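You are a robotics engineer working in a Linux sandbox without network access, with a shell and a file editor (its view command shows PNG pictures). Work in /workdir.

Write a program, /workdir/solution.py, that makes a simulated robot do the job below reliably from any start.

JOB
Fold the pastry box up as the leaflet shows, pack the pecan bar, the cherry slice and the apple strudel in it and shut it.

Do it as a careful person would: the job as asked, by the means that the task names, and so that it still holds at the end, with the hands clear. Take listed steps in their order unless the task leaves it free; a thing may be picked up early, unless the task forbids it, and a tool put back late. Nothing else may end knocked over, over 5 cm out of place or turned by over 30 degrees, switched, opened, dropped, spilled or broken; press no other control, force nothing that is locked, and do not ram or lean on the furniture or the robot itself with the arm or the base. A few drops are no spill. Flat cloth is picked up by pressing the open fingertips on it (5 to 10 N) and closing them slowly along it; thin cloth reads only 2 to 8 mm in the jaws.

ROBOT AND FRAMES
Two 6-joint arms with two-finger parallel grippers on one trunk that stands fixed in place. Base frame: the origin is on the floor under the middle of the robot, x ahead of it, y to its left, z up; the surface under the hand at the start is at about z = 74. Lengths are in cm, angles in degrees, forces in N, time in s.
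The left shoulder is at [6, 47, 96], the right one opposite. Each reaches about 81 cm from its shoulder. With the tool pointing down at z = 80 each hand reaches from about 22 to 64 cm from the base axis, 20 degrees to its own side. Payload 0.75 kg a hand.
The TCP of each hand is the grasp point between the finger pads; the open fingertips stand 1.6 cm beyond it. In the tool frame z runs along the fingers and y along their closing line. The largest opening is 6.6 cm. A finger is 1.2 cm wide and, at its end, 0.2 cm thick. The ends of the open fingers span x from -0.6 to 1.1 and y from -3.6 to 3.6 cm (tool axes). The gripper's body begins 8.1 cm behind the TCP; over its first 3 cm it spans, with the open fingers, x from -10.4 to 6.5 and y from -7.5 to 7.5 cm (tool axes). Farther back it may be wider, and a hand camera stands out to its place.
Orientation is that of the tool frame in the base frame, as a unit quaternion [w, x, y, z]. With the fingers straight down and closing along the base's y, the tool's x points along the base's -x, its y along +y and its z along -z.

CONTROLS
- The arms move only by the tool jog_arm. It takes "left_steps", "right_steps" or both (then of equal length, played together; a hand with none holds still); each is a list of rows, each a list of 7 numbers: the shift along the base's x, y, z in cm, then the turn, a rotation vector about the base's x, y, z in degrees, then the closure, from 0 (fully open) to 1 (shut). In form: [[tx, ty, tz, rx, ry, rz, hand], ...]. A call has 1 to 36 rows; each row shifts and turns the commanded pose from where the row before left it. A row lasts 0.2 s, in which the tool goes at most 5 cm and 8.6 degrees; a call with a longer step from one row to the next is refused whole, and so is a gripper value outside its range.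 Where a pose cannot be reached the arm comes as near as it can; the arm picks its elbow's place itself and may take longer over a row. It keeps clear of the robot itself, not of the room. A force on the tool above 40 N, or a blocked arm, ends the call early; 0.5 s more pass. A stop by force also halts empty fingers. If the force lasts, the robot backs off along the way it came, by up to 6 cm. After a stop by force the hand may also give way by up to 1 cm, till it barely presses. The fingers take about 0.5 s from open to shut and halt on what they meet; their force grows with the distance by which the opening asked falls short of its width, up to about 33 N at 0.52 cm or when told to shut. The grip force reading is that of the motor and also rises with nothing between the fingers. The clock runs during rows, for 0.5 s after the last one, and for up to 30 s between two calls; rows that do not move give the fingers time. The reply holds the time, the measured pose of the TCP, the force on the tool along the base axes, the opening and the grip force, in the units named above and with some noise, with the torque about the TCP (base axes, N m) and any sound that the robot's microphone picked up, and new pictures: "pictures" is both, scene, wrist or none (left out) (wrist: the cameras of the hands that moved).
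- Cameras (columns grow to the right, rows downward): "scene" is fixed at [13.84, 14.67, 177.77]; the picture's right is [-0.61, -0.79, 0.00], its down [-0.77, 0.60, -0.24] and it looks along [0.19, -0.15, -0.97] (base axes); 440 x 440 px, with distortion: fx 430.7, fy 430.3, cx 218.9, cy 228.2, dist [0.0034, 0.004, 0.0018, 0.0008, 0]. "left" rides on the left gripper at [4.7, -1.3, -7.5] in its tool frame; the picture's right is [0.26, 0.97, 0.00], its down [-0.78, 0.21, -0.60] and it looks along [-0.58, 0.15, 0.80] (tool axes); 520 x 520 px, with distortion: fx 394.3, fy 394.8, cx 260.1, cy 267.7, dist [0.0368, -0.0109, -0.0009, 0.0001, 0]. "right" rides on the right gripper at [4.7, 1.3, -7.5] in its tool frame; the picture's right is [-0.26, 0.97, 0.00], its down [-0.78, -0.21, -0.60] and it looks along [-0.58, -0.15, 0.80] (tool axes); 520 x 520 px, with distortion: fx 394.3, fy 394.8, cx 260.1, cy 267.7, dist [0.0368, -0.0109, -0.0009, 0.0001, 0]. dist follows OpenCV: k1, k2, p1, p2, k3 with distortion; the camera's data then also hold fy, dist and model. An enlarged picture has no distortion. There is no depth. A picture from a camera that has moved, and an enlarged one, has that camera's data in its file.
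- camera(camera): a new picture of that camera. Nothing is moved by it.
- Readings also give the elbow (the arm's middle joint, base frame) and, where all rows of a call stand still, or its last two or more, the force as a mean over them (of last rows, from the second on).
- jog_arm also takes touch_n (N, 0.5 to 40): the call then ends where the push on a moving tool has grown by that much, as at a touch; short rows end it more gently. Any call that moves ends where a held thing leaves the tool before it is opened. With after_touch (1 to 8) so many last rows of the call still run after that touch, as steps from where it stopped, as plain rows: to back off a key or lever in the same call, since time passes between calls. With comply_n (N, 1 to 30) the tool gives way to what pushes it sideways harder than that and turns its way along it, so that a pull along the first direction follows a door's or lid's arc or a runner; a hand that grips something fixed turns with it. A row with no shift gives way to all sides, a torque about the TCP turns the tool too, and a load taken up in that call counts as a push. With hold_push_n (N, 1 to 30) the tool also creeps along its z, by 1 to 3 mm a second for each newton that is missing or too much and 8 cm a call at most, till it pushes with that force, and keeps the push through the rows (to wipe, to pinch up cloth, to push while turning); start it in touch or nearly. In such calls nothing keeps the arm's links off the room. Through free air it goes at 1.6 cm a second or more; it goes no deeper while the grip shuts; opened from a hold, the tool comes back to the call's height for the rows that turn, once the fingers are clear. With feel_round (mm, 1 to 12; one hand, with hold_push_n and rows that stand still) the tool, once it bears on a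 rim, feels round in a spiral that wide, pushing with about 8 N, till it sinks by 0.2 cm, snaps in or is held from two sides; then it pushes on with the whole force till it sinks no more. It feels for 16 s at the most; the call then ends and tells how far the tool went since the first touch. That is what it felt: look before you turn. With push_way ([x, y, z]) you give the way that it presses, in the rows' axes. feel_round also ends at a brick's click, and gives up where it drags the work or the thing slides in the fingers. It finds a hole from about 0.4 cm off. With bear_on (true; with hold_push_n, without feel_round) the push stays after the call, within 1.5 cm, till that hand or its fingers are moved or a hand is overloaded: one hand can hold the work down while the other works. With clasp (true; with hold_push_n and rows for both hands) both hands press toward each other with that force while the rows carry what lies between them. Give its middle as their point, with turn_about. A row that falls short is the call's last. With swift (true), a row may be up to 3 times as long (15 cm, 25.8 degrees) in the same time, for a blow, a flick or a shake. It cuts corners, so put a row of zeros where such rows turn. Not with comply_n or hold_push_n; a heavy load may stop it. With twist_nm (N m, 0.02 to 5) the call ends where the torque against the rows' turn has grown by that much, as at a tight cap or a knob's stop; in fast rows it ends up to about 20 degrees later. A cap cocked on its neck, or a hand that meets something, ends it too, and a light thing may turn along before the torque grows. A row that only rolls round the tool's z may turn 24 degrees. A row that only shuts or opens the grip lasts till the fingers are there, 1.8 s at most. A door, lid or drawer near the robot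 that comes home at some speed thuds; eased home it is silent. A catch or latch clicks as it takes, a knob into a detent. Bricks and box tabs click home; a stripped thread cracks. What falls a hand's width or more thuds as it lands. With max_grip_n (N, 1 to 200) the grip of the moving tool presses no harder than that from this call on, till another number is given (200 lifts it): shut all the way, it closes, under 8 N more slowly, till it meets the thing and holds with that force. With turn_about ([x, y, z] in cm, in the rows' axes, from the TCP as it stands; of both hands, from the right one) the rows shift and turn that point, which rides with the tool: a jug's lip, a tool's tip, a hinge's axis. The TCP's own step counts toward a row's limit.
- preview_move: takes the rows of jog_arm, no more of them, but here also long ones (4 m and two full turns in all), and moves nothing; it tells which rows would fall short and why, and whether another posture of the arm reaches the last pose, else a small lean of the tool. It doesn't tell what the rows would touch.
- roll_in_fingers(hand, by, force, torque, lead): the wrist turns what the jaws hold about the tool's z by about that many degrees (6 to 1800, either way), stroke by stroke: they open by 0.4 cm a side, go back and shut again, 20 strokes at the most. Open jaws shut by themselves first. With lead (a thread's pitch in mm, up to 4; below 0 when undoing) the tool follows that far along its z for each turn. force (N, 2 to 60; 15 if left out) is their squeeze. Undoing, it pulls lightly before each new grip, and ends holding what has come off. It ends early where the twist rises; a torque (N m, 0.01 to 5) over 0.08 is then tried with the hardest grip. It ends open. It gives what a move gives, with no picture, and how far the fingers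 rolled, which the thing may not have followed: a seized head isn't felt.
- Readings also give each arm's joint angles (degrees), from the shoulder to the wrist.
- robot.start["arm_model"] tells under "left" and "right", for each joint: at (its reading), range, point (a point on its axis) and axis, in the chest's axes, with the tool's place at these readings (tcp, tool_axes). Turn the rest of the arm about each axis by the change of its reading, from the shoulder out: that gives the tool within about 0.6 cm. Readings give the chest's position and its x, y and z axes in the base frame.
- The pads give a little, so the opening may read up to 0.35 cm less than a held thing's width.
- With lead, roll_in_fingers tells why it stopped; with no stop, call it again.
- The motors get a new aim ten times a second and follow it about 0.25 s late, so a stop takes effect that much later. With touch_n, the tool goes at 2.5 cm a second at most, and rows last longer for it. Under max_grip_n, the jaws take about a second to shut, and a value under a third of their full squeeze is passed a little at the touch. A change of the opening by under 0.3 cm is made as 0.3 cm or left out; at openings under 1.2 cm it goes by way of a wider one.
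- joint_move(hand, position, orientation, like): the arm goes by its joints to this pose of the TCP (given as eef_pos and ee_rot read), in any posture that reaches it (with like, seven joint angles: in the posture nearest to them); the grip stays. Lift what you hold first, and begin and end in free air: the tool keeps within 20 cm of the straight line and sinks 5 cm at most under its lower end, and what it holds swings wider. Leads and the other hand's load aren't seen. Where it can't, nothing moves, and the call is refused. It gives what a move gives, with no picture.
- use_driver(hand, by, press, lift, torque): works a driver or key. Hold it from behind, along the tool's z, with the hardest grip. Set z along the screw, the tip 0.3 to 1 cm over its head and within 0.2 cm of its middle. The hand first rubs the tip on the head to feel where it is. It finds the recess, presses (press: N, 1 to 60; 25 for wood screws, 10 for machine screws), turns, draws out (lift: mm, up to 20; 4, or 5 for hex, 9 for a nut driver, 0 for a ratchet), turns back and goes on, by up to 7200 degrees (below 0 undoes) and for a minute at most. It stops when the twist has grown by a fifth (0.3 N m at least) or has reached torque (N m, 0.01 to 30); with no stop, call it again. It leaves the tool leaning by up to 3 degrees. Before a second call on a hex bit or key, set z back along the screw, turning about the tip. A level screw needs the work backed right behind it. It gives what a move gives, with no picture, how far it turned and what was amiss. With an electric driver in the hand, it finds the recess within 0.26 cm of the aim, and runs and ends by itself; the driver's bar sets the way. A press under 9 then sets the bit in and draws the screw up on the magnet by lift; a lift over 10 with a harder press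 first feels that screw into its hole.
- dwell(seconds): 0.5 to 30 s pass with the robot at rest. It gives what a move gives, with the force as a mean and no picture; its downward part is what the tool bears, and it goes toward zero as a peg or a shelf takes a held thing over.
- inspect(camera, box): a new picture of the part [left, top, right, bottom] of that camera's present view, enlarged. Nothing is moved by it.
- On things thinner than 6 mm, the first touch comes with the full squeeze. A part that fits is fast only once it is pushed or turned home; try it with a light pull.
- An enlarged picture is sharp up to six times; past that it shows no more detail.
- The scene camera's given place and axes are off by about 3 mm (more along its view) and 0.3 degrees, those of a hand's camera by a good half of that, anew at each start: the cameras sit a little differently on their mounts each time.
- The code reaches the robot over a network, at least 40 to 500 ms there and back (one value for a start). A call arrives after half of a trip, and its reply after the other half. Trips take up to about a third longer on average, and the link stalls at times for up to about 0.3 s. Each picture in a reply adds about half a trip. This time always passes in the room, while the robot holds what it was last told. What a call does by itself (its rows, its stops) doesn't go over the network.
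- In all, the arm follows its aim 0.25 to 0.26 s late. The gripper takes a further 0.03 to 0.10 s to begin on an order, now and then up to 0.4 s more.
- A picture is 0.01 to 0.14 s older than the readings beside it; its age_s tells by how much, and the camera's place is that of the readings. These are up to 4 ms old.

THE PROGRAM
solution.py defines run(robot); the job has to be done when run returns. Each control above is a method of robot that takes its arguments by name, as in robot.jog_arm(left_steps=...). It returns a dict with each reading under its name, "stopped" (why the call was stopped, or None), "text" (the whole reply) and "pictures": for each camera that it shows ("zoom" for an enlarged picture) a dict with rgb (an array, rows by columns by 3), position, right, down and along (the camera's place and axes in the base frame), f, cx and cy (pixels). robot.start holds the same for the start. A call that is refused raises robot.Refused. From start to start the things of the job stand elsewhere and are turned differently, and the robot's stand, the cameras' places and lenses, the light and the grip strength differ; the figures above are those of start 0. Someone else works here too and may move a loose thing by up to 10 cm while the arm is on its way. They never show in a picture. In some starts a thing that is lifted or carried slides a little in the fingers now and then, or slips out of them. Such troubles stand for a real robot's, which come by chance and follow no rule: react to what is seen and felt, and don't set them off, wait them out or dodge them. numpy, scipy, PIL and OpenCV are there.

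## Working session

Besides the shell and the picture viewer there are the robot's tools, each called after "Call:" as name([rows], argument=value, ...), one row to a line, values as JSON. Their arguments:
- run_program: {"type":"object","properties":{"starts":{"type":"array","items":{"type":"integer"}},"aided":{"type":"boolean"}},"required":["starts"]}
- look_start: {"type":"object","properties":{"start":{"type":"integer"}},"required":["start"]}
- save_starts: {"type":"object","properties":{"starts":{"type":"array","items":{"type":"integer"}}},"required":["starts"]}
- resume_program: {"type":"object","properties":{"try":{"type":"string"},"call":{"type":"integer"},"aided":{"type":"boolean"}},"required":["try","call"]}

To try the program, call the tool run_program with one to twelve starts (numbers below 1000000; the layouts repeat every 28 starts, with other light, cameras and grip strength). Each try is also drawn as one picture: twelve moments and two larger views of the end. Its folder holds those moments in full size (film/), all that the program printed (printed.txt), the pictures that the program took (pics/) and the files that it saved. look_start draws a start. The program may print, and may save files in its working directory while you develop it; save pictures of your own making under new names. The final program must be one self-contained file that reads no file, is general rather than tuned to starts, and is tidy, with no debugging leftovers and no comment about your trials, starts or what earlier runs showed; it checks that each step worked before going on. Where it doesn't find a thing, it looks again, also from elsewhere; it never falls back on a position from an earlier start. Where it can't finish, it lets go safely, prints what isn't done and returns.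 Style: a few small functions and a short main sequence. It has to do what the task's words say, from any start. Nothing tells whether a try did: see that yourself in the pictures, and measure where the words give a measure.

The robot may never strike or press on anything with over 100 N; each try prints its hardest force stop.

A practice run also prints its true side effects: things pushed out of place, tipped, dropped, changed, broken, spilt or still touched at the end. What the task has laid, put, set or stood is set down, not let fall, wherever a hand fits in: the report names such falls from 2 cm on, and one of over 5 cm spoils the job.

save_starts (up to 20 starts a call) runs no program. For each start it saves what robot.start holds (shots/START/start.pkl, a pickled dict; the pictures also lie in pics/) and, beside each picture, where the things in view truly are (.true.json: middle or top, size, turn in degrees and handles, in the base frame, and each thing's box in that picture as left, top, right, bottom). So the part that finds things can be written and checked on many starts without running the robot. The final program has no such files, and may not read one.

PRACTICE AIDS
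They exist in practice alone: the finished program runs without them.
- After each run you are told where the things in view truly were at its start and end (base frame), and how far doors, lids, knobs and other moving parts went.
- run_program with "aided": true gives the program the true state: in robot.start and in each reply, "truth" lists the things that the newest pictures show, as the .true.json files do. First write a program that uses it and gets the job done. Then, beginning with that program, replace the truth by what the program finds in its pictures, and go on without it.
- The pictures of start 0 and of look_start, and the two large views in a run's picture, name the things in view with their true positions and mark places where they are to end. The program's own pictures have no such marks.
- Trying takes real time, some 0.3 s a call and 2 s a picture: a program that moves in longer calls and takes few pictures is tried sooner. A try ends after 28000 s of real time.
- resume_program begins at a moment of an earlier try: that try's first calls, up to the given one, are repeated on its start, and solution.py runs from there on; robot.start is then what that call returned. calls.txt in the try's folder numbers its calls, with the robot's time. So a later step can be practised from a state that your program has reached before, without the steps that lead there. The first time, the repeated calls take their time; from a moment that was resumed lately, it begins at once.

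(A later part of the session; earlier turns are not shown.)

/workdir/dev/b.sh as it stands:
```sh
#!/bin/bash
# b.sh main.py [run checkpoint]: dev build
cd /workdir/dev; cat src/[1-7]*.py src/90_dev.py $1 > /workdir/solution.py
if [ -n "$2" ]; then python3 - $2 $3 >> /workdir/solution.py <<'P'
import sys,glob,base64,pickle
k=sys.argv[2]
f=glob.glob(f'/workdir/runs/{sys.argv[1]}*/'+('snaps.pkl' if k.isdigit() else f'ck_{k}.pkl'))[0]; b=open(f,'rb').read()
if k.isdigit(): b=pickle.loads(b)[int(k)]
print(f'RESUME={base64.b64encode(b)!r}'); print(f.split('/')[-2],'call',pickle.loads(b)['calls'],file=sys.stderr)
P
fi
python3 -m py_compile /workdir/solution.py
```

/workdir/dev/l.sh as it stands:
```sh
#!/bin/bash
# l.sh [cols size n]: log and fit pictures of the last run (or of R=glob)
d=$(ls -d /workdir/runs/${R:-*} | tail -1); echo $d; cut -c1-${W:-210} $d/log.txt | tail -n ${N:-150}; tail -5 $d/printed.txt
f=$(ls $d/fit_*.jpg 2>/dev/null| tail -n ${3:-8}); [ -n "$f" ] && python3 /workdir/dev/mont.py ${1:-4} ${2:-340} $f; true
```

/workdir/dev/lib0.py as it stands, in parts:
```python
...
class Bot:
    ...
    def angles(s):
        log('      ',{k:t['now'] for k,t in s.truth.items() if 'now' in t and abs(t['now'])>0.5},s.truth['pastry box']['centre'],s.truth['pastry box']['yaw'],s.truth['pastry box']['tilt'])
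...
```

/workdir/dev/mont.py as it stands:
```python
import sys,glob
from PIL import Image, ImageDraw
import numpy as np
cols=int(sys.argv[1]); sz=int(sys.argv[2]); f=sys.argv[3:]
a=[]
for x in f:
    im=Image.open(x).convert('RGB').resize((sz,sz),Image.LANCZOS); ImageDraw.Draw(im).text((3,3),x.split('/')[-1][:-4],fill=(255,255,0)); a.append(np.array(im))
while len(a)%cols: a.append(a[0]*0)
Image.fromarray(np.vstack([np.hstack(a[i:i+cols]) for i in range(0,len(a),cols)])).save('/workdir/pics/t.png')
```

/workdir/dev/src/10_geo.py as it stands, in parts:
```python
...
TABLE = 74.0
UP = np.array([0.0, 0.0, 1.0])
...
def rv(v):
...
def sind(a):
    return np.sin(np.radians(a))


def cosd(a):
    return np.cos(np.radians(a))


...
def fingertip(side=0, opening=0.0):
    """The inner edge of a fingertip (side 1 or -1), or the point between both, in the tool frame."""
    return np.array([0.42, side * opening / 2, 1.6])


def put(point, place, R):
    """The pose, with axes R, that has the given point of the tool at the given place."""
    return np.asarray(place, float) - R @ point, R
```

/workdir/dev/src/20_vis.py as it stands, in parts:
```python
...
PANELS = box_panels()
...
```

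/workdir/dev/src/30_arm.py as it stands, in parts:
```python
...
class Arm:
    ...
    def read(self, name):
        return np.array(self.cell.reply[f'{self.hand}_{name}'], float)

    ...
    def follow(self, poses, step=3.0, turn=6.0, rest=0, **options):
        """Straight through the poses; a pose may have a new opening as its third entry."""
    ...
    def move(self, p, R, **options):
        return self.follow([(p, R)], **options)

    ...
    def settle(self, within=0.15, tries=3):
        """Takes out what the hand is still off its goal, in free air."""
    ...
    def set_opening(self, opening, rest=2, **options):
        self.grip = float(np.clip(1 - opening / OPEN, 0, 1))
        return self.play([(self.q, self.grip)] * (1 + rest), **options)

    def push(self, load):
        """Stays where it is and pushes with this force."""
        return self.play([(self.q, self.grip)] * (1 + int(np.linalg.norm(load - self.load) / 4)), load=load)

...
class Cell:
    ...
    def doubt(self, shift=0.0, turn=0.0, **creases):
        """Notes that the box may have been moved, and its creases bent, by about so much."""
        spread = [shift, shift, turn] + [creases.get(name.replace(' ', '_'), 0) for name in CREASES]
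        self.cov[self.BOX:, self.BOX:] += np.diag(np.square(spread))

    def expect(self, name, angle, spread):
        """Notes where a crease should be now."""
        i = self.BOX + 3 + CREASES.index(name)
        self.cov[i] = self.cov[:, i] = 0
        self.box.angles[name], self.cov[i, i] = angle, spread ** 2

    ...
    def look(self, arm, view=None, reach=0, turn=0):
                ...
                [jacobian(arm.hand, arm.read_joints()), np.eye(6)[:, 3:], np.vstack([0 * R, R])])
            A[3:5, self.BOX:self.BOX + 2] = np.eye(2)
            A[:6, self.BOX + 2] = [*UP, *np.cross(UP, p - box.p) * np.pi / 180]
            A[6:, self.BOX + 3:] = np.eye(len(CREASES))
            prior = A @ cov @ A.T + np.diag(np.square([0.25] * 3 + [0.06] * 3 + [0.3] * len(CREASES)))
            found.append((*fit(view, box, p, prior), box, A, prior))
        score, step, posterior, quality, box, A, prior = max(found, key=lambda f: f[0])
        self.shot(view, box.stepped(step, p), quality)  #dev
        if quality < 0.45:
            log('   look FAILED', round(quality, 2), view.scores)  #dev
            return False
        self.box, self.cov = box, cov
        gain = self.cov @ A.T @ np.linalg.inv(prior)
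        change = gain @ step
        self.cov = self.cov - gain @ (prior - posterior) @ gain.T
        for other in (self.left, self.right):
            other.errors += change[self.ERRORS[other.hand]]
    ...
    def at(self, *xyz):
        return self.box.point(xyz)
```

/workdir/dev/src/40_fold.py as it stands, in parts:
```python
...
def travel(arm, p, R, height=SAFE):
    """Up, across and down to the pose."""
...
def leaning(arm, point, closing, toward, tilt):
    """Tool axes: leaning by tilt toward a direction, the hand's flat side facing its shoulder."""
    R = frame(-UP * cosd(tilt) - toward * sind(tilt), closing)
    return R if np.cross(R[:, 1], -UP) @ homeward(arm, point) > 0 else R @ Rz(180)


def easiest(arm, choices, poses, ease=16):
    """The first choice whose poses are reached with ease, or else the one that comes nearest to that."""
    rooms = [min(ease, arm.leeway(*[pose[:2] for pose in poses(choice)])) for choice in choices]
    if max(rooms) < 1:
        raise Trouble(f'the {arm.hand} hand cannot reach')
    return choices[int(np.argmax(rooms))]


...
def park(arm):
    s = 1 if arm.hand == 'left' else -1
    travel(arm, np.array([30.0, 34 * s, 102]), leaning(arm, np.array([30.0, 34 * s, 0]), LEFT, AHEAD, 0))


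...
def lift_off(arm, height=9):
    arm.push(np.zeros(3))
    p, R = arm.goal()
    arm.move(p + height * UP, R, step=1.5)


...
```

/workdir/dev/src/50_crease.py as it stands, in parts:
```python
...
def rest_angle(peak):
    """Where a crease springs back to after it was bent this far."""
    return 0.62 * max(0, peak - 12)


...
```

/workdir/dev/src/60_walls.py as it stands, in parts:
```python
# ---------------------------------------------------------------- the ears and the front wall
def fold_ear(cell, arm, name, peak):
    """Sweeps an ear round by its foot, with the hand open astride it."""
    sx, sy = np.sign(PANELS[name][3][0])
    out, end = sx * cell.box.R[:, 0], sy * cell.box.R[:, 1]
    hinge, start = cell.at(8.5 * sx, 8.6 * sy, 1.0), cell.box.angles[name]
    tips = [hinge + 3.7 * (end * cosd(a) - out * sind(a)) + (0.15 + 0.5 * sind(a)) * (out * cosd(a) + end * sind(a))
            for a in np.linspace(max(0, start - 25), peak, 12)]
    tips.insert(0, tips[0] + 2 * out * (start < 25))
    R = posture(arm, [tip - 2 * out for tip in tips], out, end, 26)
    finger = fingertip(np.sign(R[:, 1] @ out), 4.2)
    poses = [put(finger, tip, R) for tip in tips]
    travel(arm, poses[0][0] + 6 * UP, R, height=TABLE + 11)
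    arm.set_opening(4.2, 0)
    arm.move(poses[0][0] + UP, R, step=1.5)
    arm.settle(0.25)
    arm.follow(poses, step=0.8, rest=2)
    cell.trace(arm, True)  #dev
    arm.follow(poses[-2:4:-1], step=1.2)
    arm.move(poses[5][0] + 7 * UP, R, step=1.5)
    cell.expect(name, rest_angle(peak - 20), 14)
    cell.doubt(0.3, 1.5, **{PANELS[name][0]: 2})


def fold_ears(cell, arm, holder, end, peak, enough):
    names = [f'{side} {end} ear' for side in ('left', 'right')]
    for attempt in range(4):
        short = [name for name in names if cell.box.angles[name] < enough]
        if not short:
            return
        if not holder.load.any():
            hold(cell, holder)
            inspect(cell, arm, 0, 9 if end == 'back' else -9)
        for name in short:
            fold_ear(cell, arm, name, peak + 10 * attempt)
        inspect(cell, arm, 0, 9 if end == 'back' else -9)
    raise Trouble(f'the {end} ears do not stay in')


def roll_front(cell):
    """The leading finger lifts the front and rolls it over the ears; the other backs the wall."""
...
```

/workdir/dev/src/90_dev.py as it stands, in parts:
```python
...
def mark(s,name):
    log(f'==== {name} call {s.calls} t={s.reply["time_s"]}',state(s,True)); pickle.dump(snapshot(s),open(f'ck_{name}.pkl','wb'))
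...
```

```bash
cd /workdir/dev; ./l.sh 4 340 8
```

```text
/workdir/runs/047_start15
254r 0.3,-5.8,0.7 e0.3,0.2,0.4 F-1,-3,29 w0.13/1  inner=25.8 left=74.9 right=75.8 @37.1,11.6,0 
255l -8.4,12.3,9.7 e0.1,0.0,0.3 F7,-2,-3 w6.59/0   
256l -8.6,12.4,7.2 e-0.1,0.1,0.2 F2,0,2 w6.59/0   
257l -8.7,12.5,7.0 e-0.2,0.2,-0.0 F2,-0,-0 w4.22/0   
258l -8.7,12.4,2.2 e-0.1,0.0,0.2 F0,-0,3 w4.22/0   
259l -4.5,5.6,1.2 e0.3,0.3,0.2 F7,-3,-8 w4.22/0  left=54.8 LBE=157.4 
259l -4.5,5.6,1.2 e0.3,0.3,0.2 F7,-3,-8 w4.22/0   
260l -3.5,11.1,1.2 e0.0,0.1,0.2 F6,-2,-5 w4.22/0  left=60.5 LBE=82.3 
261l -3.4,11.1,8.2 e0.1,0.0,0.2 F0,0,-5 w4.22/0   
262l -3.5,11.1,9.7 e0.1,0.1,0.3 F0,-0,-6 w4.22/0   
263l 8.6,12.4,9.6 e0.0,0.1,0.3 F-6,2,0 w4.22/0   
264l 8.7,12.4,7.3 e0.1,0.1,0.3 F1,-0,3 w4.22/0   
265l 8.7,12.5,7.2 e0.1,0.1,0.2 F2,1,3 w4.22/0   
266l 8.6,12.4,2.3 e0.1,0.1,0.3 F1,-0,4 w4.22/0   
267l 8.6,12.3,1.9 e0.0,0.0,-0.1 F-6,2,2 w4.22/0   
268l 4.7,5.3,0.9 e-0.1,0.0,-0.1 F-7,4,3 w4.22/0  right=66.3 RBE=156.3 
268l 4.7,5.3,0.9 e-0.1,0.0,-0.1 F-7,4,3 w4.22/0   
269l 3.5,11.1,1.0 e-0.1,0.0,-0.0 F-2,1,-3 w4.22/0  RBE=81.9 
270l 3.6,11.0,7.9 e0.0,-0.0,-0.1 F1,0,-6 w4.22/0   
271l 3.6,10.9,12.3 e0.0,-0.1,-0.1 F0,-0,-6 w4.22/0   
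272l -3.1,11.4,19.3 e-0.0,-0.2,-0.3 F-6,6,-1 w4.22/0   
273l -3.0,11.4,19.3 e-0.0,-0.1,-0.2 F-7,4,-2 w6.59/0   
274   look19 q=0.48 151 [141, 150, 151, 151] step [ 0.  -0.1  0.2  0.1  0.3  0.1] err [0.5 0.5 0.8] inner=25±4(26) left=74±1(60) right=70±1(66) RBE=84±1(82)
==== back ears call 274 t=495.7 inner=25.8 left=60.5 LBE=82.3 right=66.3 RBE=81.8 @37.1,11.7,0
==== end call 274 t 495.7 inner=25.8 left=60.5 LBE=82.3 right=66.3 RBE=81.8 @37.1,11.7,0
```

```bash
cd /workdir/dev; python3 mont.py 2 520 ../runs/047*/fit_0274.jpg ../runs/046*/fit_0254.jpg
```

```text
(no output)
```

View /workdir/pics/t.png

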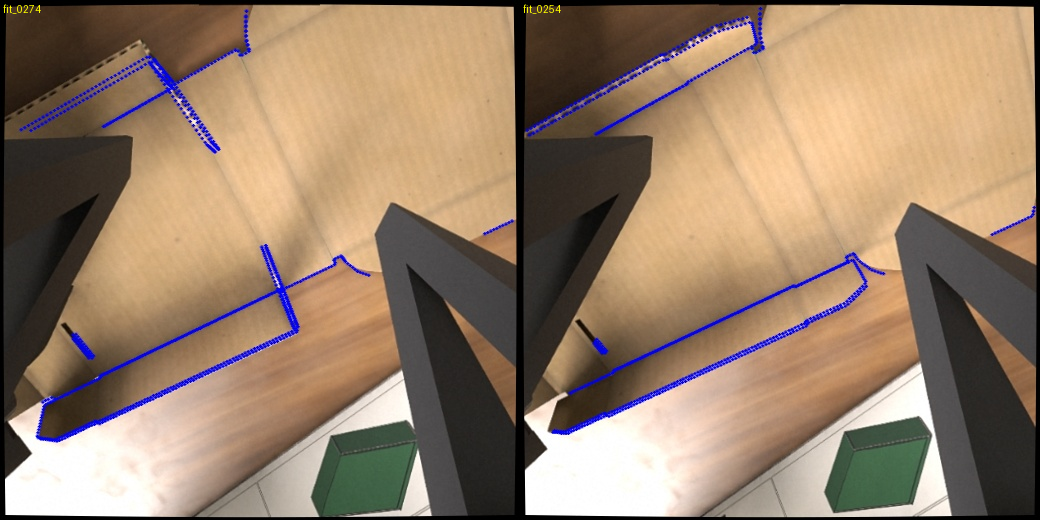

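```bash
cd /workdir/dev; python3 - <<'E'
p='src/60_walls.py'; s=open(p).read()
a=s.index("def fold_ear("); b=s.index("def fold_ears(")
s=s[:a]+'''def fold_ear(cell, arm, name, peak):
    """Sweeps an ear round by its foot, the hand open astride it and leaning off the side at the end."""
    sx, sy = np.sign(PANELS[name][3][0])
    out, end = sx * cell.box.R[:, 0], sy * cell.box.R[:, 1]
    hinge, start = cell.at(8.5 * sx, 8.6 * sy, 1.0), cell.box.angles[name]

    def sweep(R):
        finger, poses = fingertip(np.sign(R[:, 1] @ out), 4.2), []
        for a in np.linspace(max(0, start - 25), peak, 12):
            tip = hinge + 3.7 * (end * cosd(a) - out * sind(a)) + (0.15 + 0.5 * sind(a)) * (out * cosd(a) + end * sind(a))
            poses.append(put(finger, tip, rv(np.interp(a, (70, 140), (0, 22)) * np.cross(out, UP)) @ R))
        return [(poses[0][0] + 2 * out * (start < 25), poses[0][1])] + poses
    poses = sweep(easiest(arm, [leaning(arm, hinge, out, end, tilt) for tilt in range(26, 44, 2)], sweep))
    travel(arm, poses[0][0] + 6 * UP, poses[0][1], height=TABLE + 11)
    arm.set_opening(4.2, 0)
    arm.move(poses[0][0] + UP, poses[0][1], step=1.5)
    arm.settle(0.25)
    arm.follow(poses, step=0.8, turn=3, rest=2)
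    arm.follow(poses[-2:4:-1], step=1.2)
    arm.move(poses[5][0] + 7 * UP, poses[5][1], step=1.5)
    cell.expect(name, rest_angle(peak - 15), 12)
    cell.doubt(0.3, 1.5, **{PANELS[name][0]: 5})


'''+s[b:]
open(p,'w').write(s)
p='src/30_arm.py'; s=open(p).read()
s=s.replace("quality < 0.45","quality < 0.38")
open(p,'w').write(s)
E
cat > m1.py <<'E'
def main(cell):
    L,Rr=cell.left,cell.right
    cell.verbose=1
    Rr.push(-22*UP)
    fold_ears(cell,L,Rr,'back',160,66); cell.mark('back ears')
    lift_off(Rr); park(Rr)
    fold_ears(cell,Rr,L,'front',160,66); cell.mark('front ears')
    roll_front(cell); cell.mark('rolled')
E
./b.sh m1.py 046 253
```

```text
046_start15 call 253
```

Call:
resume_program(try="046_start15", call=253, aided=true)

```text
start 15: the program ran to its end; ended at 663 s after 94 calls; force stops 2, the hardest at 42 N; side effects: bake box is still touched; picture: runs/048_start15/film.png
truly, at the start (base frame, cm): pastry box middle [40.1, 19.1, 74.1], turned 15.0 degrees; pecan bar middle [47.5, -34.0, 75.6], turned 115.0 degrees; pastry box inside top [40.1, 19.3, 74.3], turned 15.0 degrees; cherry slice middle [44.4, -27.3, 75.5], turned 115.0 degrees; apple strudel middle [41.2, -20.6, 75.8], turned 113.0 degrees; pastry box front wall middle [42.9, 8.3, 74.1], turned to -0.0 degrees (shut 90.0, open 0.0); pastry box left side middle [29.8, 16.4, 74.1], turned to 0.0 degrees (shut 90.0, open 0.0); pastry box wall top middle [43.6, 5.8, 74.1], turned to -0.0 degrees (shut 90.0, open 0.0); pastry box left front ear middle [32.7, 5.4, 74.1], turned to -0.0 degrees (shut 90.0, open 0.0); pastry box inner wall middle [44.2, 3.3, 74.1], turned to -0.0 degrees (shut 90.0, open 0.0); pastry box right side middle [50.4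, 21.8, 74.1], turned to 0.0 degrees (shut 90.0, open 0.0); pastry box back wall middle [37.3, 29.9, 74.1], turned to -0.0 degrees (shut 90.0, open 0.0); pastry box right front ear middle [53.3, 10.7, 74.1], turned to -0.0 degrees (shut 90.0, open 0.0); pastry box left back ear middle [27.0, 27.2, 74.1], turned to 0.0 degrees (shut 90.0, open 0.0); pastry box right back ear middle [47.6, 32.5, 74.1], turned to 0.0 degrees (shut 90.0, open 0.0); pastry box lid middle [34.6, 40.2, 74.1], turned to 0.0 degrees (shut 90.0, open 0.0)
truly, at the end (base frame, cm): pastry box middle [34.6, 5.5, 74.1], turned -14.0 degrees; pecan bar middle [47.5, -34.0, 75.6], turned 115.0 degrees; pastry box inside top [34.7, 5.7, 74.3], turned -14.0 degrees; cherry slice middle [44.4, -27.3, 75.5], turned 115.0 degrees; apple strudel middle [41.2, -20.6, 75.8], turned 113.0 degrees; pastry box back wall middle [37.3, 16.4, 74.1], turned to -0.0 degrees (shut 90.0, open 0.0); pastry box right back ear middle [44.1, 13.3, 77.1], turned to 61.3 degrees (shut 90.0, open 0.0); pastry box right side middle [43.7, 3.3, 76.2], turned to 65.2 degrees (shut 90.0, open 0.0); pastry box left back ear middle [30.3, 16.1, 77.0], turned to 74.1 degrees (shut 90.0, open 0.0); pastry box left side middle [25.8, 7.7, 76.3], turned to 73.3 degrees (shut 90.0, open 0.0); pastry box lid middle [39.8, 26.7, 74.1], turned to 0.0 degrees (shut 90.0, open 0.0); pastry box front wall middle [32.0, -5.3, 74.2], turned to 0.0 degrees (shut 90.0, open 0.0); pastry box right lid wing middle [49.3, 24.7, 74.2], turned to 0.2 degrees (shut 90.0, open 0.0); pastry box left front ear middle [25.9, -2.4, 77.1], turned to 64.9 degrees (shut 90.0, open 0.0); pastry box right front ear middle [41.0, -7.8, 76.2], turned to 0.9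 degrees (shut 90.0, open 0.0); pastry box wall top middle [31.4, -7.8, 74.2], turned to 1.0 degrees (shut 90.0, open 0.0)
truly, parts that move: pastry box front wall turns from 90 (shut) to 0 (open) degrees: -0 at the start, -0 to 2.3 on the way, 0 at the end; pastry box left side turns from 90 (shut) to 0 (open) degrees: 0 at the start, 0 to 74.9 on the way, 73.3 at the end; pastry box wall top turns from 90 (shut) to 0 (open) degrees: -0 at the start, -0 to 2.7 on the way, 1 at the end; pastry box left front ear turns from 90 (shut) to 0 (open) degrees: -0 at the start, -1.1 to 122.6 on the way, 64.9 at the end; pastry box inner wall turns from 90 (shut) to 0 (open) degrees: -0 at the start, -0 to 26.3 on the way, 25.9 at the end; pastry box right side turns from 90 (shut) to 0 (open) degrees: 0 at the start, 0 to 75.8 on the way, 65.2 at the end; pastry box back wall turns from 90 (shut) to 0 (open) degrees: -0 at the start, -0.1 to 0.3 on the way, -0 at the end; pastry box right front ear turns from 90 (shut) to 0 (open) degrees: -0 at the start, -3.3 to 1 on the way, 0.9 at the end
```

```bash
cd /workdir/dev; ./l.sh 4 340 8
```

```text
/workdir/runs/048_start15
254r 0.3,-5.8,0.7 e0.3,0.2,0.4 F-1,-3,29 w0.13/1  inner=25.8 left=74.9 right=75.8 @37.1,11.6,0 
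255l -8.5,12.3,9.6 e0.1,0.0,0.3 F7,-2,-3 w6.59/0   
256l -8.5,12.5,7.2 e-0.0,0.1,0.2 F2,0,3 w6.59/0   
257l -8.7,12.5,7.0 e-0.1,0.1,-0.0 F2,-0,0 w4.22/0   
258l -8.6,12.4,2.1 e-0.1,0.1,0.1 F1,0,3 w4.22/0   
259l -3.9,5.2,1.4 e1.0,-0.0,1.2 F5,-1,3 w4.22/0  left=46.4 
260l -3.5,11.1,1.1 e0.1,0.0,0.1 F6,-3,-5 w4.22/0  left=58.8 
261l -3.4,11.1,8.3 e0.2,0.1,0.3 F1,-0,-5 w4.22/0   
262l -3.5,11.1,9.6 e0.1,0.1,0.2 F-0,-1,-7 w4.22/0   
263l 8.6,12.4,9.6 e0.1,0.1,0.2 F-7,1,0 w4.22/0   
264l 8.7,12.5,7.3 e0.1,0.2,0.3 F1,-0,2 w4.22/0   
265l 8.7,12.5,7.2 e0.1,0.2,0.2 F1,-0,3 w4.22/0   
266l 8.7,12.5,2.2 e0.1,0.1,0.3 F0,-0,3 w4.22/0   
267l 8.6,12.3,1.9 e0.1,-0.0,-0.1 F-7,3,2 w4.22/0   
268l 4.8,7.5,1.4 e-0.2,2.3,1.2 F3,-2,0 w4.16/0  right=47.6 RBE=116.9 stopped in row 26 (left hand): the force on the tool passed its limit at 42 N (the reading stopped in row 26 (left hand): the force on the to
269l 3.4,11.4,0.7 e-0.2,0.3,-0.3 F-8,3,3 w4.22/0  right=61.3 RBE=62.2 @36.4,11.8,-2 
270l 3.4,11.4,7.7 e-0.1,0.3,-0.3 F-0,-1,-5 w4.22/0  RBE=61.6 
271l 3.3,11.4,12.0 e-0.2,0.3,-0.4 F1,-0,-4 w4.22/0   
273l -3.0,11.7,19.5 e-0.0,0.1,-0.1 F-6,5,-2 w4.22/0   
274l -3.0,11.6,19.5 e0.0,0.1,-0.1 F-7,6,-1 w6.59/0   
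275   look19 q=0.55 161 [78, 161, 149, 144] step [ 0.  -0.  -2.3 -0.2  0.3  0.1] err [0.4 0.4 0.5] inner=25±4(26) LBE=76±1(74)
276l 4.4,11.8,9.4 e-0.1,0.0,0.1 F1,-0,4 w6.59/0  LBE=74.4 
277l 4.3,11.9,7.1 e-0.2,0.0,0.1 F2,0,3 w6.59/0   
278l 4.3,11.9,7.0 e-0.2,0.1,-0.0 F3,0,2 w4.19/0   
279l 4.4,11.9,2.1 e-0.1,0.0,0.1 F2,0,3 w4.19/0   
280l 6.1,4.5,1.5 e0.4,-0.5,1.2 F-12,8,18 w4.19/0  right=62.5 RBE=84.4 @39.2,6.4,-5 
281l 2.8,9.5,0.9 e0.1,0.0,0.1 F-6,2,3 w4.19/0  RBE=61.5 @37.6,8.3,-2 
282l 2.8,9.6,7.9 e0.0,0.0,0.1 F-1,-1,-5 w4.19/0   
283l 2.6,9.5,12.5 e-0.1,0.0,0.1 F0,-1,-6 w4.19/0   
284l -3.2,11.5,19.5 e-0.1,0.1,-0.0 F-7,5,-1 w4.19/0   
285l -3.2,11.5,19.5 e-0.1,0.1,-0.0 F-7,4,-2 w6.59/0   
   look FAILED 0.28 [-15, 62, 61, 61]
287l -4.3,7.3,27.2 e-0.0,0.1,-0.1 F-7,7,-3 w6.59/0   
288   look21 q=0.50 171 [-12, 7, 13, 33] step [ 0.1 -0.  -0.5 -0.2  0.   0. ] err [ 0.4  0.4 -0. ] inner=26±4(26) right=59±2(62) RBE=64±1(62)
289l -3.1,11.6,19.6 e-0.1,0.1,0.1 F1,-0,3 w6.59/0   
290   look22 q=0.53 174 [174, 174, 173, 173] step [ 0.1 -0.   0.1  0.  -0.  -0. ] err [0.4 0.4 0. ] inner=26±4(26) right=60±1(62) RBE=64±1(62)
291l 4.2,11.9,9.5 e-0.2,0.1,0.1 F1,-1,4 w6.59/0   
292l 4.3,11.8,7.1 e-0.2,0.0,0.1 F1,-0,3 w6.59/0   
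293l 4.4,11.9,6.9 e-0.1,0.2,-0.1 F2,-1,2 w4.19/0   
294l 4.2,11.9,2.0 e-0.3,0.1,-0.0 F-1,1,3 w4.19/0   
295l 4.5,11.7,2.0 e0.0,-0.1,-0.0 F-3,1,4 w4.19/0   
296l 6.8,4.6,1.5 e0.4,-0.3,1.3 F-14,12,21 w4.22/0  top=2.7 right=62.0 RBE=81.8 @40.7,2.9,-6 
297l 2.8,9.1,1.0 e0.1,-0.1,0.2 F-7,2,4 w4.19/0  RBE=61.6 @38.2,5.1,-4 
298l 2.6,9.2,7.7 e-0.1,-0.0,-0.1 F1,-1,-5 w4.19/0   
299l 2.7,9.2,12.4 e-0.0,-0.0,-0.0 F1,-0,-6 w4.19/0  inner=26.3 
300l -3.1,11.5,19.3 e-0.1,-0.0,-0.2 F-7,7,-2 w4.19/0   
301l -3.1,11.5,19.4 e-0.1,-0.1,-0.1 F-4,4,-1 w6.59/0   
   look FAILED 0.27 [27, 65, 64, 67]
303l -4.3,7.3,27.2 e-0.1,-0.0,-0.1 F-7,8,-4 w6.59/0   
304   look24 q=0.50 170 [27, 34, 37, 33] step [ 0.  -0.1  2.5 -0.1  0.1  0. ] err [0.4 0.4 0.5] inner=26±3(26) right=61±2(62) RBE=82±2(62)
305l -3.1,11.5,19.5 e-0.2,-0.1,-0.0 F1,-1,3 w6.59/0   
306   look25 q=0.48 156 [156, 156, 156, 156] step [ 0.1 -0.   0.   0.   0.   0. ] err [0.4 0.4 0.5] inner=26±3(26) RBE=82±1(62)
==== back ears call 306 t=569.4 inner=26.3 left=59.5 LBE=74.2 right=61.9 RBE=61.5 @38.2,5.1,-4
307r -0.0,1.8,2.7 e1.1,1.4,2.4 F4,8,-6 w0.13/0   
308r 0.8,1.0,8.6 e2.0,0.7,-0.7 F16,25,-21 w0.13/0   
309r 1.0,0.9,9.4 e2.1,0.6,-3.0 F0,-0,2 w0.13/0   stopped in row 2 (right hand): the force on the tool passed its limit at 40 N (the reading stopped in row 2 (right hand): the force on the tool passed its limit 
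311r -6.6,-40.1,26.5 e-0.0,-0.1,0.1 F5,4,1 w0.13/0   
312l 0.0,5.9,12.8 e0.0,-0.1,0.4 F7,-6,-3 w6.59/0   
313l -0.0,5.9,8.7 e-0.0,-0.1,0.4 F0,0,2 w6.59/0   
314l -0.1,6.0,8.4 e-0.2,0.0,0.1 F-3,3,2 w0.29/0   
315l -0.1,5.9,1.6 e-0.1,-0.1,0.3 F-0,-0,4 w0.29/0   
316l -0.1,6.0,1.3 e-0.1,-0.0,-0.0 F-5,5,3 w0.29/0   
317l 0.1,5.8,0.7 e0.1,-0.2,0.4 F-5,4,8 w0.29/0   
318l 0.2,5.8,0.7 e0.2,-0.2,0.4 F-3,3,29 w0.29/0   
319r -2.2,-12.4,19.5 e-0.1,-0.0,-0.0 F-8,-11,-2 w0.13/0   
320r -2.1,-12.3,19.5 e0.0,0.1,0.0 F-5,-9,-0 w6.56/0   
321   look26 q=0.62 243 [194, 239, 240, 243] step [-0.1 -0.4  0.2  0.1 -0.4  0.1] err [0.3 0.5 0.7] inner=26±2(26) RBE=82±1(62)
322r -8.5,-12.4,9.6 e0.1,-0.1,0.1 F5,7,-4 w6.56/0   
323r -8.4,-12.5,6.9 e0.1,-0.2,-0.1 F-1,-1,2 w6.56/0   
324r -8.5,-12.5,6.8 e0.0,-0.2,-0.2 F-0,-2,2 w4.16/0   
325r -8.5,-12.5,1.9 e0.0,-0.2,-0.1 F-3,-4,4 w4.16/0   
326r -1.6,-6.4,1.4 e3.3,-1.2,1.2 F7,-6,11 w4.13/0  left=73.6 LFE=122.6 
327r -3.5,-11.1,1.0 e0.1,-0.0,0.0 F6,6,-7 w4.16/0  LFE=65.5 
328r -3.6,-11.0,8.0 e-0.1,0.0,-0.0 F0,1,-6 w4.16/0  left=73.3 
329r -3.6,-10.9,9.5 e-0.0,0.1,0.0 F-0,1,-6 w4.16/0   
330r 8.6,-12.5,9.7 e0.0,-0.2,0.2 F-6,-5,3 w4.16/0   
331r 8.7,-12.5,7.1 e0.1,-0.2,0.1 F2,-0,4 w4.16/0   
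332r 8.6,-12.5,7.1 e0.1,-0.2,0.1 F2,0,3 w4.16/0   
333r 9.9,-12.6,3.1 e1.3,-0.4,1.1 F-1,-4,9 w4.22/2  right=39.9 RFE=-3.3 
334r 10.1,-13.3,2.3 e1.5,-1.0,0.3 F7,-1,8 w4.26/3  right=35.3 RFE=-2.8 
335r 10.0,-13.3,2.2 e1.5,-1.1,0.2 F11,-1,8 w4.29/4  right=34.8 
336r 9.9,-13.4,2.2 e1.3,-1.1,0.2 F8,-3,9 w4.32/6  right=33.8 
337r 8.3,-14.5,1.9 e3.8,-9.3,1.8 F-4,-3,2 w4.16/0  right=42.6 @37.8,4.7,-8 stopped in row 15 (right hand): the arm was blocked (hand on something outside); the comma stopped in row 15 (right hand): the arm was 
338r 3.6,-10.9,1.2 e0.1,0.2,0.2 F-5,-4,2 w4.16/0  right=65.2 @34.6,5.5,-14 
339r 3.3,-11.0,7.6 e-0.2,0.0,-0.4 F2,3,-6 w4.16/0   
340r 3.4,-10.8,12.4 e-0.1,0.2,-0.2 F0,2,-6 w4.16/0   
342r -2.2,-12.3,19.5 e-0.0,-0.0,0.0 F-8,-14,-2 w4.16/0   
343r -2.0,-12.4,19.5 e0.1,-0.1,-0.0 F-8,-13,-2 w6.56/0   
   look FAILED 0.14 [-3, 14, 20, 17]
345r -5.9,-8.4,24.7 e0.0,0.0,-0.1 F7,16,3 w6.56/0   
346   look28 q=0.51 183 [0, 163, 181, 164] step [ 0.1 -0.   2.2  0.1 -0.8 -0. ] err [0.6 0.5 1. ] inner=26±2(26) LFE=87±1(65) right=63±1(65) RFE=90±1(1) RBE=82±1(61)
^^^^^^^^^^^^^^^^^
  File "solution.py", line 713, in survey
    travel(arm, p + UP * max(0, TABLE + 11 - p[2]), R)
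    ~~~~~~^^^^^^^^^^^^^^^^^^^^^^^^^^^^^^^^^^^^^^^^^^^^
  File "solution.py", line 672, in travel
    arm.swing(np.array([*p[:2], max(p[2], height)]), R)
    ~~~~~~~~~^^^^^^^^^^^^^^^^^^^^^^^^^^^^^^^^^^^^^^^^^^
  File "solution.py", line 545, in swing
    return self.play(path)
           ~~~~~~~~~^^^^^^
  File "solution.py", line 524, in play
    reply = self.cell.call('jog_arm', **{self.hand + '_steps': rows}, pictures='none', **options)
  File "solution.py", line 603, in call
    reply = getattr(self.robot, name)(**arguments)
           ~~~~~~~~~~~~^^
Refused: row 1 steps farther than a row can; nothing moved

==== end call 346 t 660.4 inner=25.9 left=73.3 LFE=64.9 LBE=74.1 right=65.2 RBE=61.3 @34.6,5.5,-14
```

```bash
cd /workdir/dev; ls -la . src; cat b.sh l.sh; cat src/10_geo.py
```

```text
.:
total 112
drwxr-xr-x 3 agent agent  4096 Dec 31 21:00 .
drwxr-xr-x 8 agent agent  4096 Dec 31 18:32 ..
-rwxr-xr-x 1 agent agent   565 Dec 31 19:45 b.sh
-rw-r--r-- 1 agent agent   688 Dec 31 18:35 e1.py
-rw-r--r-- 1 agent agent  1056 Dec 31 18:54 e2.py
-rw-r--r-- 1 agent agent   671 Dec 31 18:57 e3.py
-rw-r--r-- 1 agent agent  1038 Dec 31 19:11 e4.py
-rw-r--r-- 1 agent agent   936 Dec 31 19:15 e5.py
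-rw-r--r-- 1 agent agent  1018 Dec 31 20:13 k.py
-rw-r--r-- 1 agent agent  2893 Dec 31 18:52 kin.py
-rwxr-xr-x 1 agent agent   334 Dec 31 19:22 l.sh
-rwxr-xr-x 1 agent agent   239 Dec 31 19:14 last.sh
-rw-r--r-- 1 agent agent  3708 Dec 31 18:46 lib0.py
-rw-r--r-- 1 agent agent   282 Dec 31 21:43 m1.py
-rwxr-xr-x 1 agent agent    88 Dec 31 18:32 mk.sh
-rw-r--r-- 1 agent agent   452 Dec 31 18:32 mont.py
-rw-r--r-- 1 agent agent   777 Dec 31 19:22 off.py
-rw-r--r-- 1 agent agent   606 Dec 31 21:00 rep.py
-rw-r--r-- 1 agent agent   749 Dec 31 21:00 rep2.py
-rw-r--r-- 1 agent agent   532 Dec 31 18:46 res.py
-rw-r--r-- 1 agent agent   447 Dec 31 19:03 resume.py
drwxr-xr-x 2 agent agent  4096 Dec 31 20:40 src
-rw-r--r-- 1 agent agent   480 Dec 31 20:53 t.py
-rw-r--r-- 1 agent agent  2594 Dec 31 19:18 tools.py
-rw-r--r-- 1 agent agent 15076 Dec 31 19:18 vis.py

src:
total 68
drwxr-xr-x 2 agent agent  4096 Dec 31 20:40 .
drwxr-xr-x 3 agent agent  4096 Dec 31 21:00 ..
-rw-r--r-- 1 agent agent  3746 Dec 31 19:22 10_geo.py
-rw-r--r-- 1 agent agent 15866 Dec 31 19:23 20_vis.py
-rw-r--r-- 1 agent agent 10173 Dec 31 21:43 30_arm.py
-rw-r--r-- 1 agent agent  5658 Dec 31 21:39 40_fold.py
-rw-r--r-- 1 agent agent  6149 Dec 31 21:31 50_crease.py
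-rw-r--r-- 1 agent agent  3759 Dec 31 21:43 60_walls.py
-rw-r--r-- 1 agent agent  4526 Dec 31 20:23 90_dev.py
#!/bin/bash
# b.sh main.py [run checkpoint]: dev build
cd /workdir/dev; cat src/[1-7]*.py src/90_dev.py $1 > /workdir/solution.py
if [ -n "$2" ]; then python3 - $2 $3 >> /workdir/solution.py <<'P'
import sys,glob,base64,pickle
k=sys.argv[2]
f=glob.glob(f'/workdir/runs/{sys.argv[1]}*/'+('snaps.pkl' if k.isdigit() else f'ck_{k}.pkl'))[0]; b=open(f,'rb').read()
if k.isdigit(): b=pickle.loads(b)[int(k)]
print(f'RESUME={base64.b64encode(b)!r}'); print(f.split('/')[-2],'call',pickle.loads(b)['calls'],file=sys.stderr)
P
fi
python3 -m py_compile /workdir/solution.py
#!/bin/bash
# l.sh [cols size n]: log and fit pictures of the last run (or of R=glob)
d=$(ls -d /workdir/runs/${R:-*} | tail -1); echo $d; cut -c1-${W:-210} $d/log.txt | tail -n ${N:-150}; tail -5 $d/printed.txt
f=$(ls $d/fit_*.jpg 2>/dev/null| tail -n ${3:-8}); [ -n "$f" ] && python3 /workdir/dev/mont.py ${1:-4} ${2:-340} $f; true
"""Folds the pastry box, packs the three pastries in it and shuts it.

Lengths are in cm and angles in degrees. The box's own frame has its origin under the middle of
the base, X across the box, Y toward the lid and Z up.
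"""
import cv2
import numpy as np
from scipy.spatial.transform import Rotation
import pickle, copy, time, traceback  #dev
np.set_printoptions(precision=2, suppress=True, linewidth=200)  #dev
LOG = open('log.txt', 'w')  #dev
def log(*a): print(*a, file=LOG, flush=True)  #dev

TABLE = 74.0
UP = np.array([0.0, 0.0, 1.0])


class Trouble(Exception):
    """A step did not work."""


# ---------------------------------------------------------------- geometry and the arms' joints
def rv(v):
    angle = np.linalg.norm(v) * np.pi / 180
    if angle < 1e-12:
        return np.eye(3)
    x, y, z = unit(v)
    cross = np.array([[0, -z, y], [z, 0, -x], [-y, x, 0]])
    return np.eye(3) + np.sin(angle) * cross + (1 - np.cos(angle)) * cross @ cross


def rvec(R):
    return Rotation.from_matrix(R).as_rotvec(degrees=True)


def Rx(a):
    return rv([a, 0, 0])


def Ry(a):
    return rv([0, a, 0])


def Rz(a):
    return rv([0, 0, a])


def sind(a):
    return np.sin(np.radians(a))


def cosd(a):
    return np.cos(np.radians(a))


def atand(y, x):
    return np.degrees(np.arctan2(y, x))


def unit(v):
    return np.asarray(v, float) / np.linalg.norm(v)


def frame(z, y):
    """The tool's axes with the fingers along z and the closing line as near to y as can be."""
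    z = unit(z)
    y = unit(y - z * (z @ y))
    return np.column_stack([np.cross(y, z), y, z])


SHOULDER = {'left': np.array([6, 47, 96.0]), 'right': np.array([6, -47, 96.0])}
SENSE = {'left': np.array([-1, 1, 1, -1, 1, -1]), 'right': np.ones(6)}
UPPER_ARM, CRANK, FOREARM, WRIST = np.hypot(30, 6), atand(6, 30), 30.0, 20.0
LIMITS = np.array([[-175, 175], [-104, 70], [CRANK + 6, 178], [-175, 175], [4, 126], [-175, 175]])


def chain(hand, q):
    """Elbow, wrist, TCP and tool axes at these joint angles."""
    q = q * SENSE[hand]
    elbow = SHOULDER[hand] + UPPER_ARM * (Rz(q[0]) @ Ry(q[1] + CRANK))[:, 2]
    forearm = Rz(q[0]) @ Ry(q[1] + q[2])
    wrist = elbow + FOREARM * forearm[:, 2]
    R = forearm @ Rz(q[3]) @ Ry(q[4]) @ Rz(q[5])
    return elbow, wrist, wrist + WRIST * R[:, 2], R


def fk(hand, q):
    return chain(hand, q)[2:]


def ik(hand, p, R):
    """Joint angles for a pose; beyond reach, those of the stretched arm."""
    d = p - WRIST * R[:, 2] - SHOULDER[hand]
    bend = np.degrees(np.arccos(np.clip((d @ d - UPPER_ARM ** 2 - FOREARM ** 2) / (2 * UPPER_ARM * FOREARM), -1, 1)))
    lean = atand(np.hypot(d[0], d[1]), d[2]) - atand(FOREARM * sind(bend), UPPER_ARM + FOREARM * cosd(bend))
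    swing = atand(d[1], d[0])
    W = (Rz(swing) @ Ry(lean + bend)).T @ R
    return SENSE[hand] * [swing, lean - CRANK, bend + CRANK, atand(W[1, 2], W[0, 2]),
                          atand(np.hypot(W[0, 2], W[1, 2]), W[2, 2]), atand(W[2, 1], -W[2, 0])]


def leeway(q):
    """Degrees to the nearest joint limit; below 0 the pose is out of reach."""
    return min((q - LIMITS[:, 0]).min(), (LIMITS[:, 1] - q).min())


def jacobian(hand, q):
    """Turn and shift of the tool for one degree of each joint."""
    p, R = fk(hand, q)
    moved = [fk(hand, q + 0.01 * e) for e in np.eye(6)]
    return 100 * np.array([[*rvec(R2 @ R.T), *(p2 - p)] for p2, R2 in moved]).T


def fingertip(side=0, opening=0.0):
    """The inner edge of a fingertip (side 1 or -1), or the point between both, in the tool frame."""
    return np.array([0.42, side * opening / 2, 1.6])


def put(point, place, R):
    """The pose, with axes R, that has the given point of the tool at the given place."""
    return np.asarray(place, float) - R @ point, R
```

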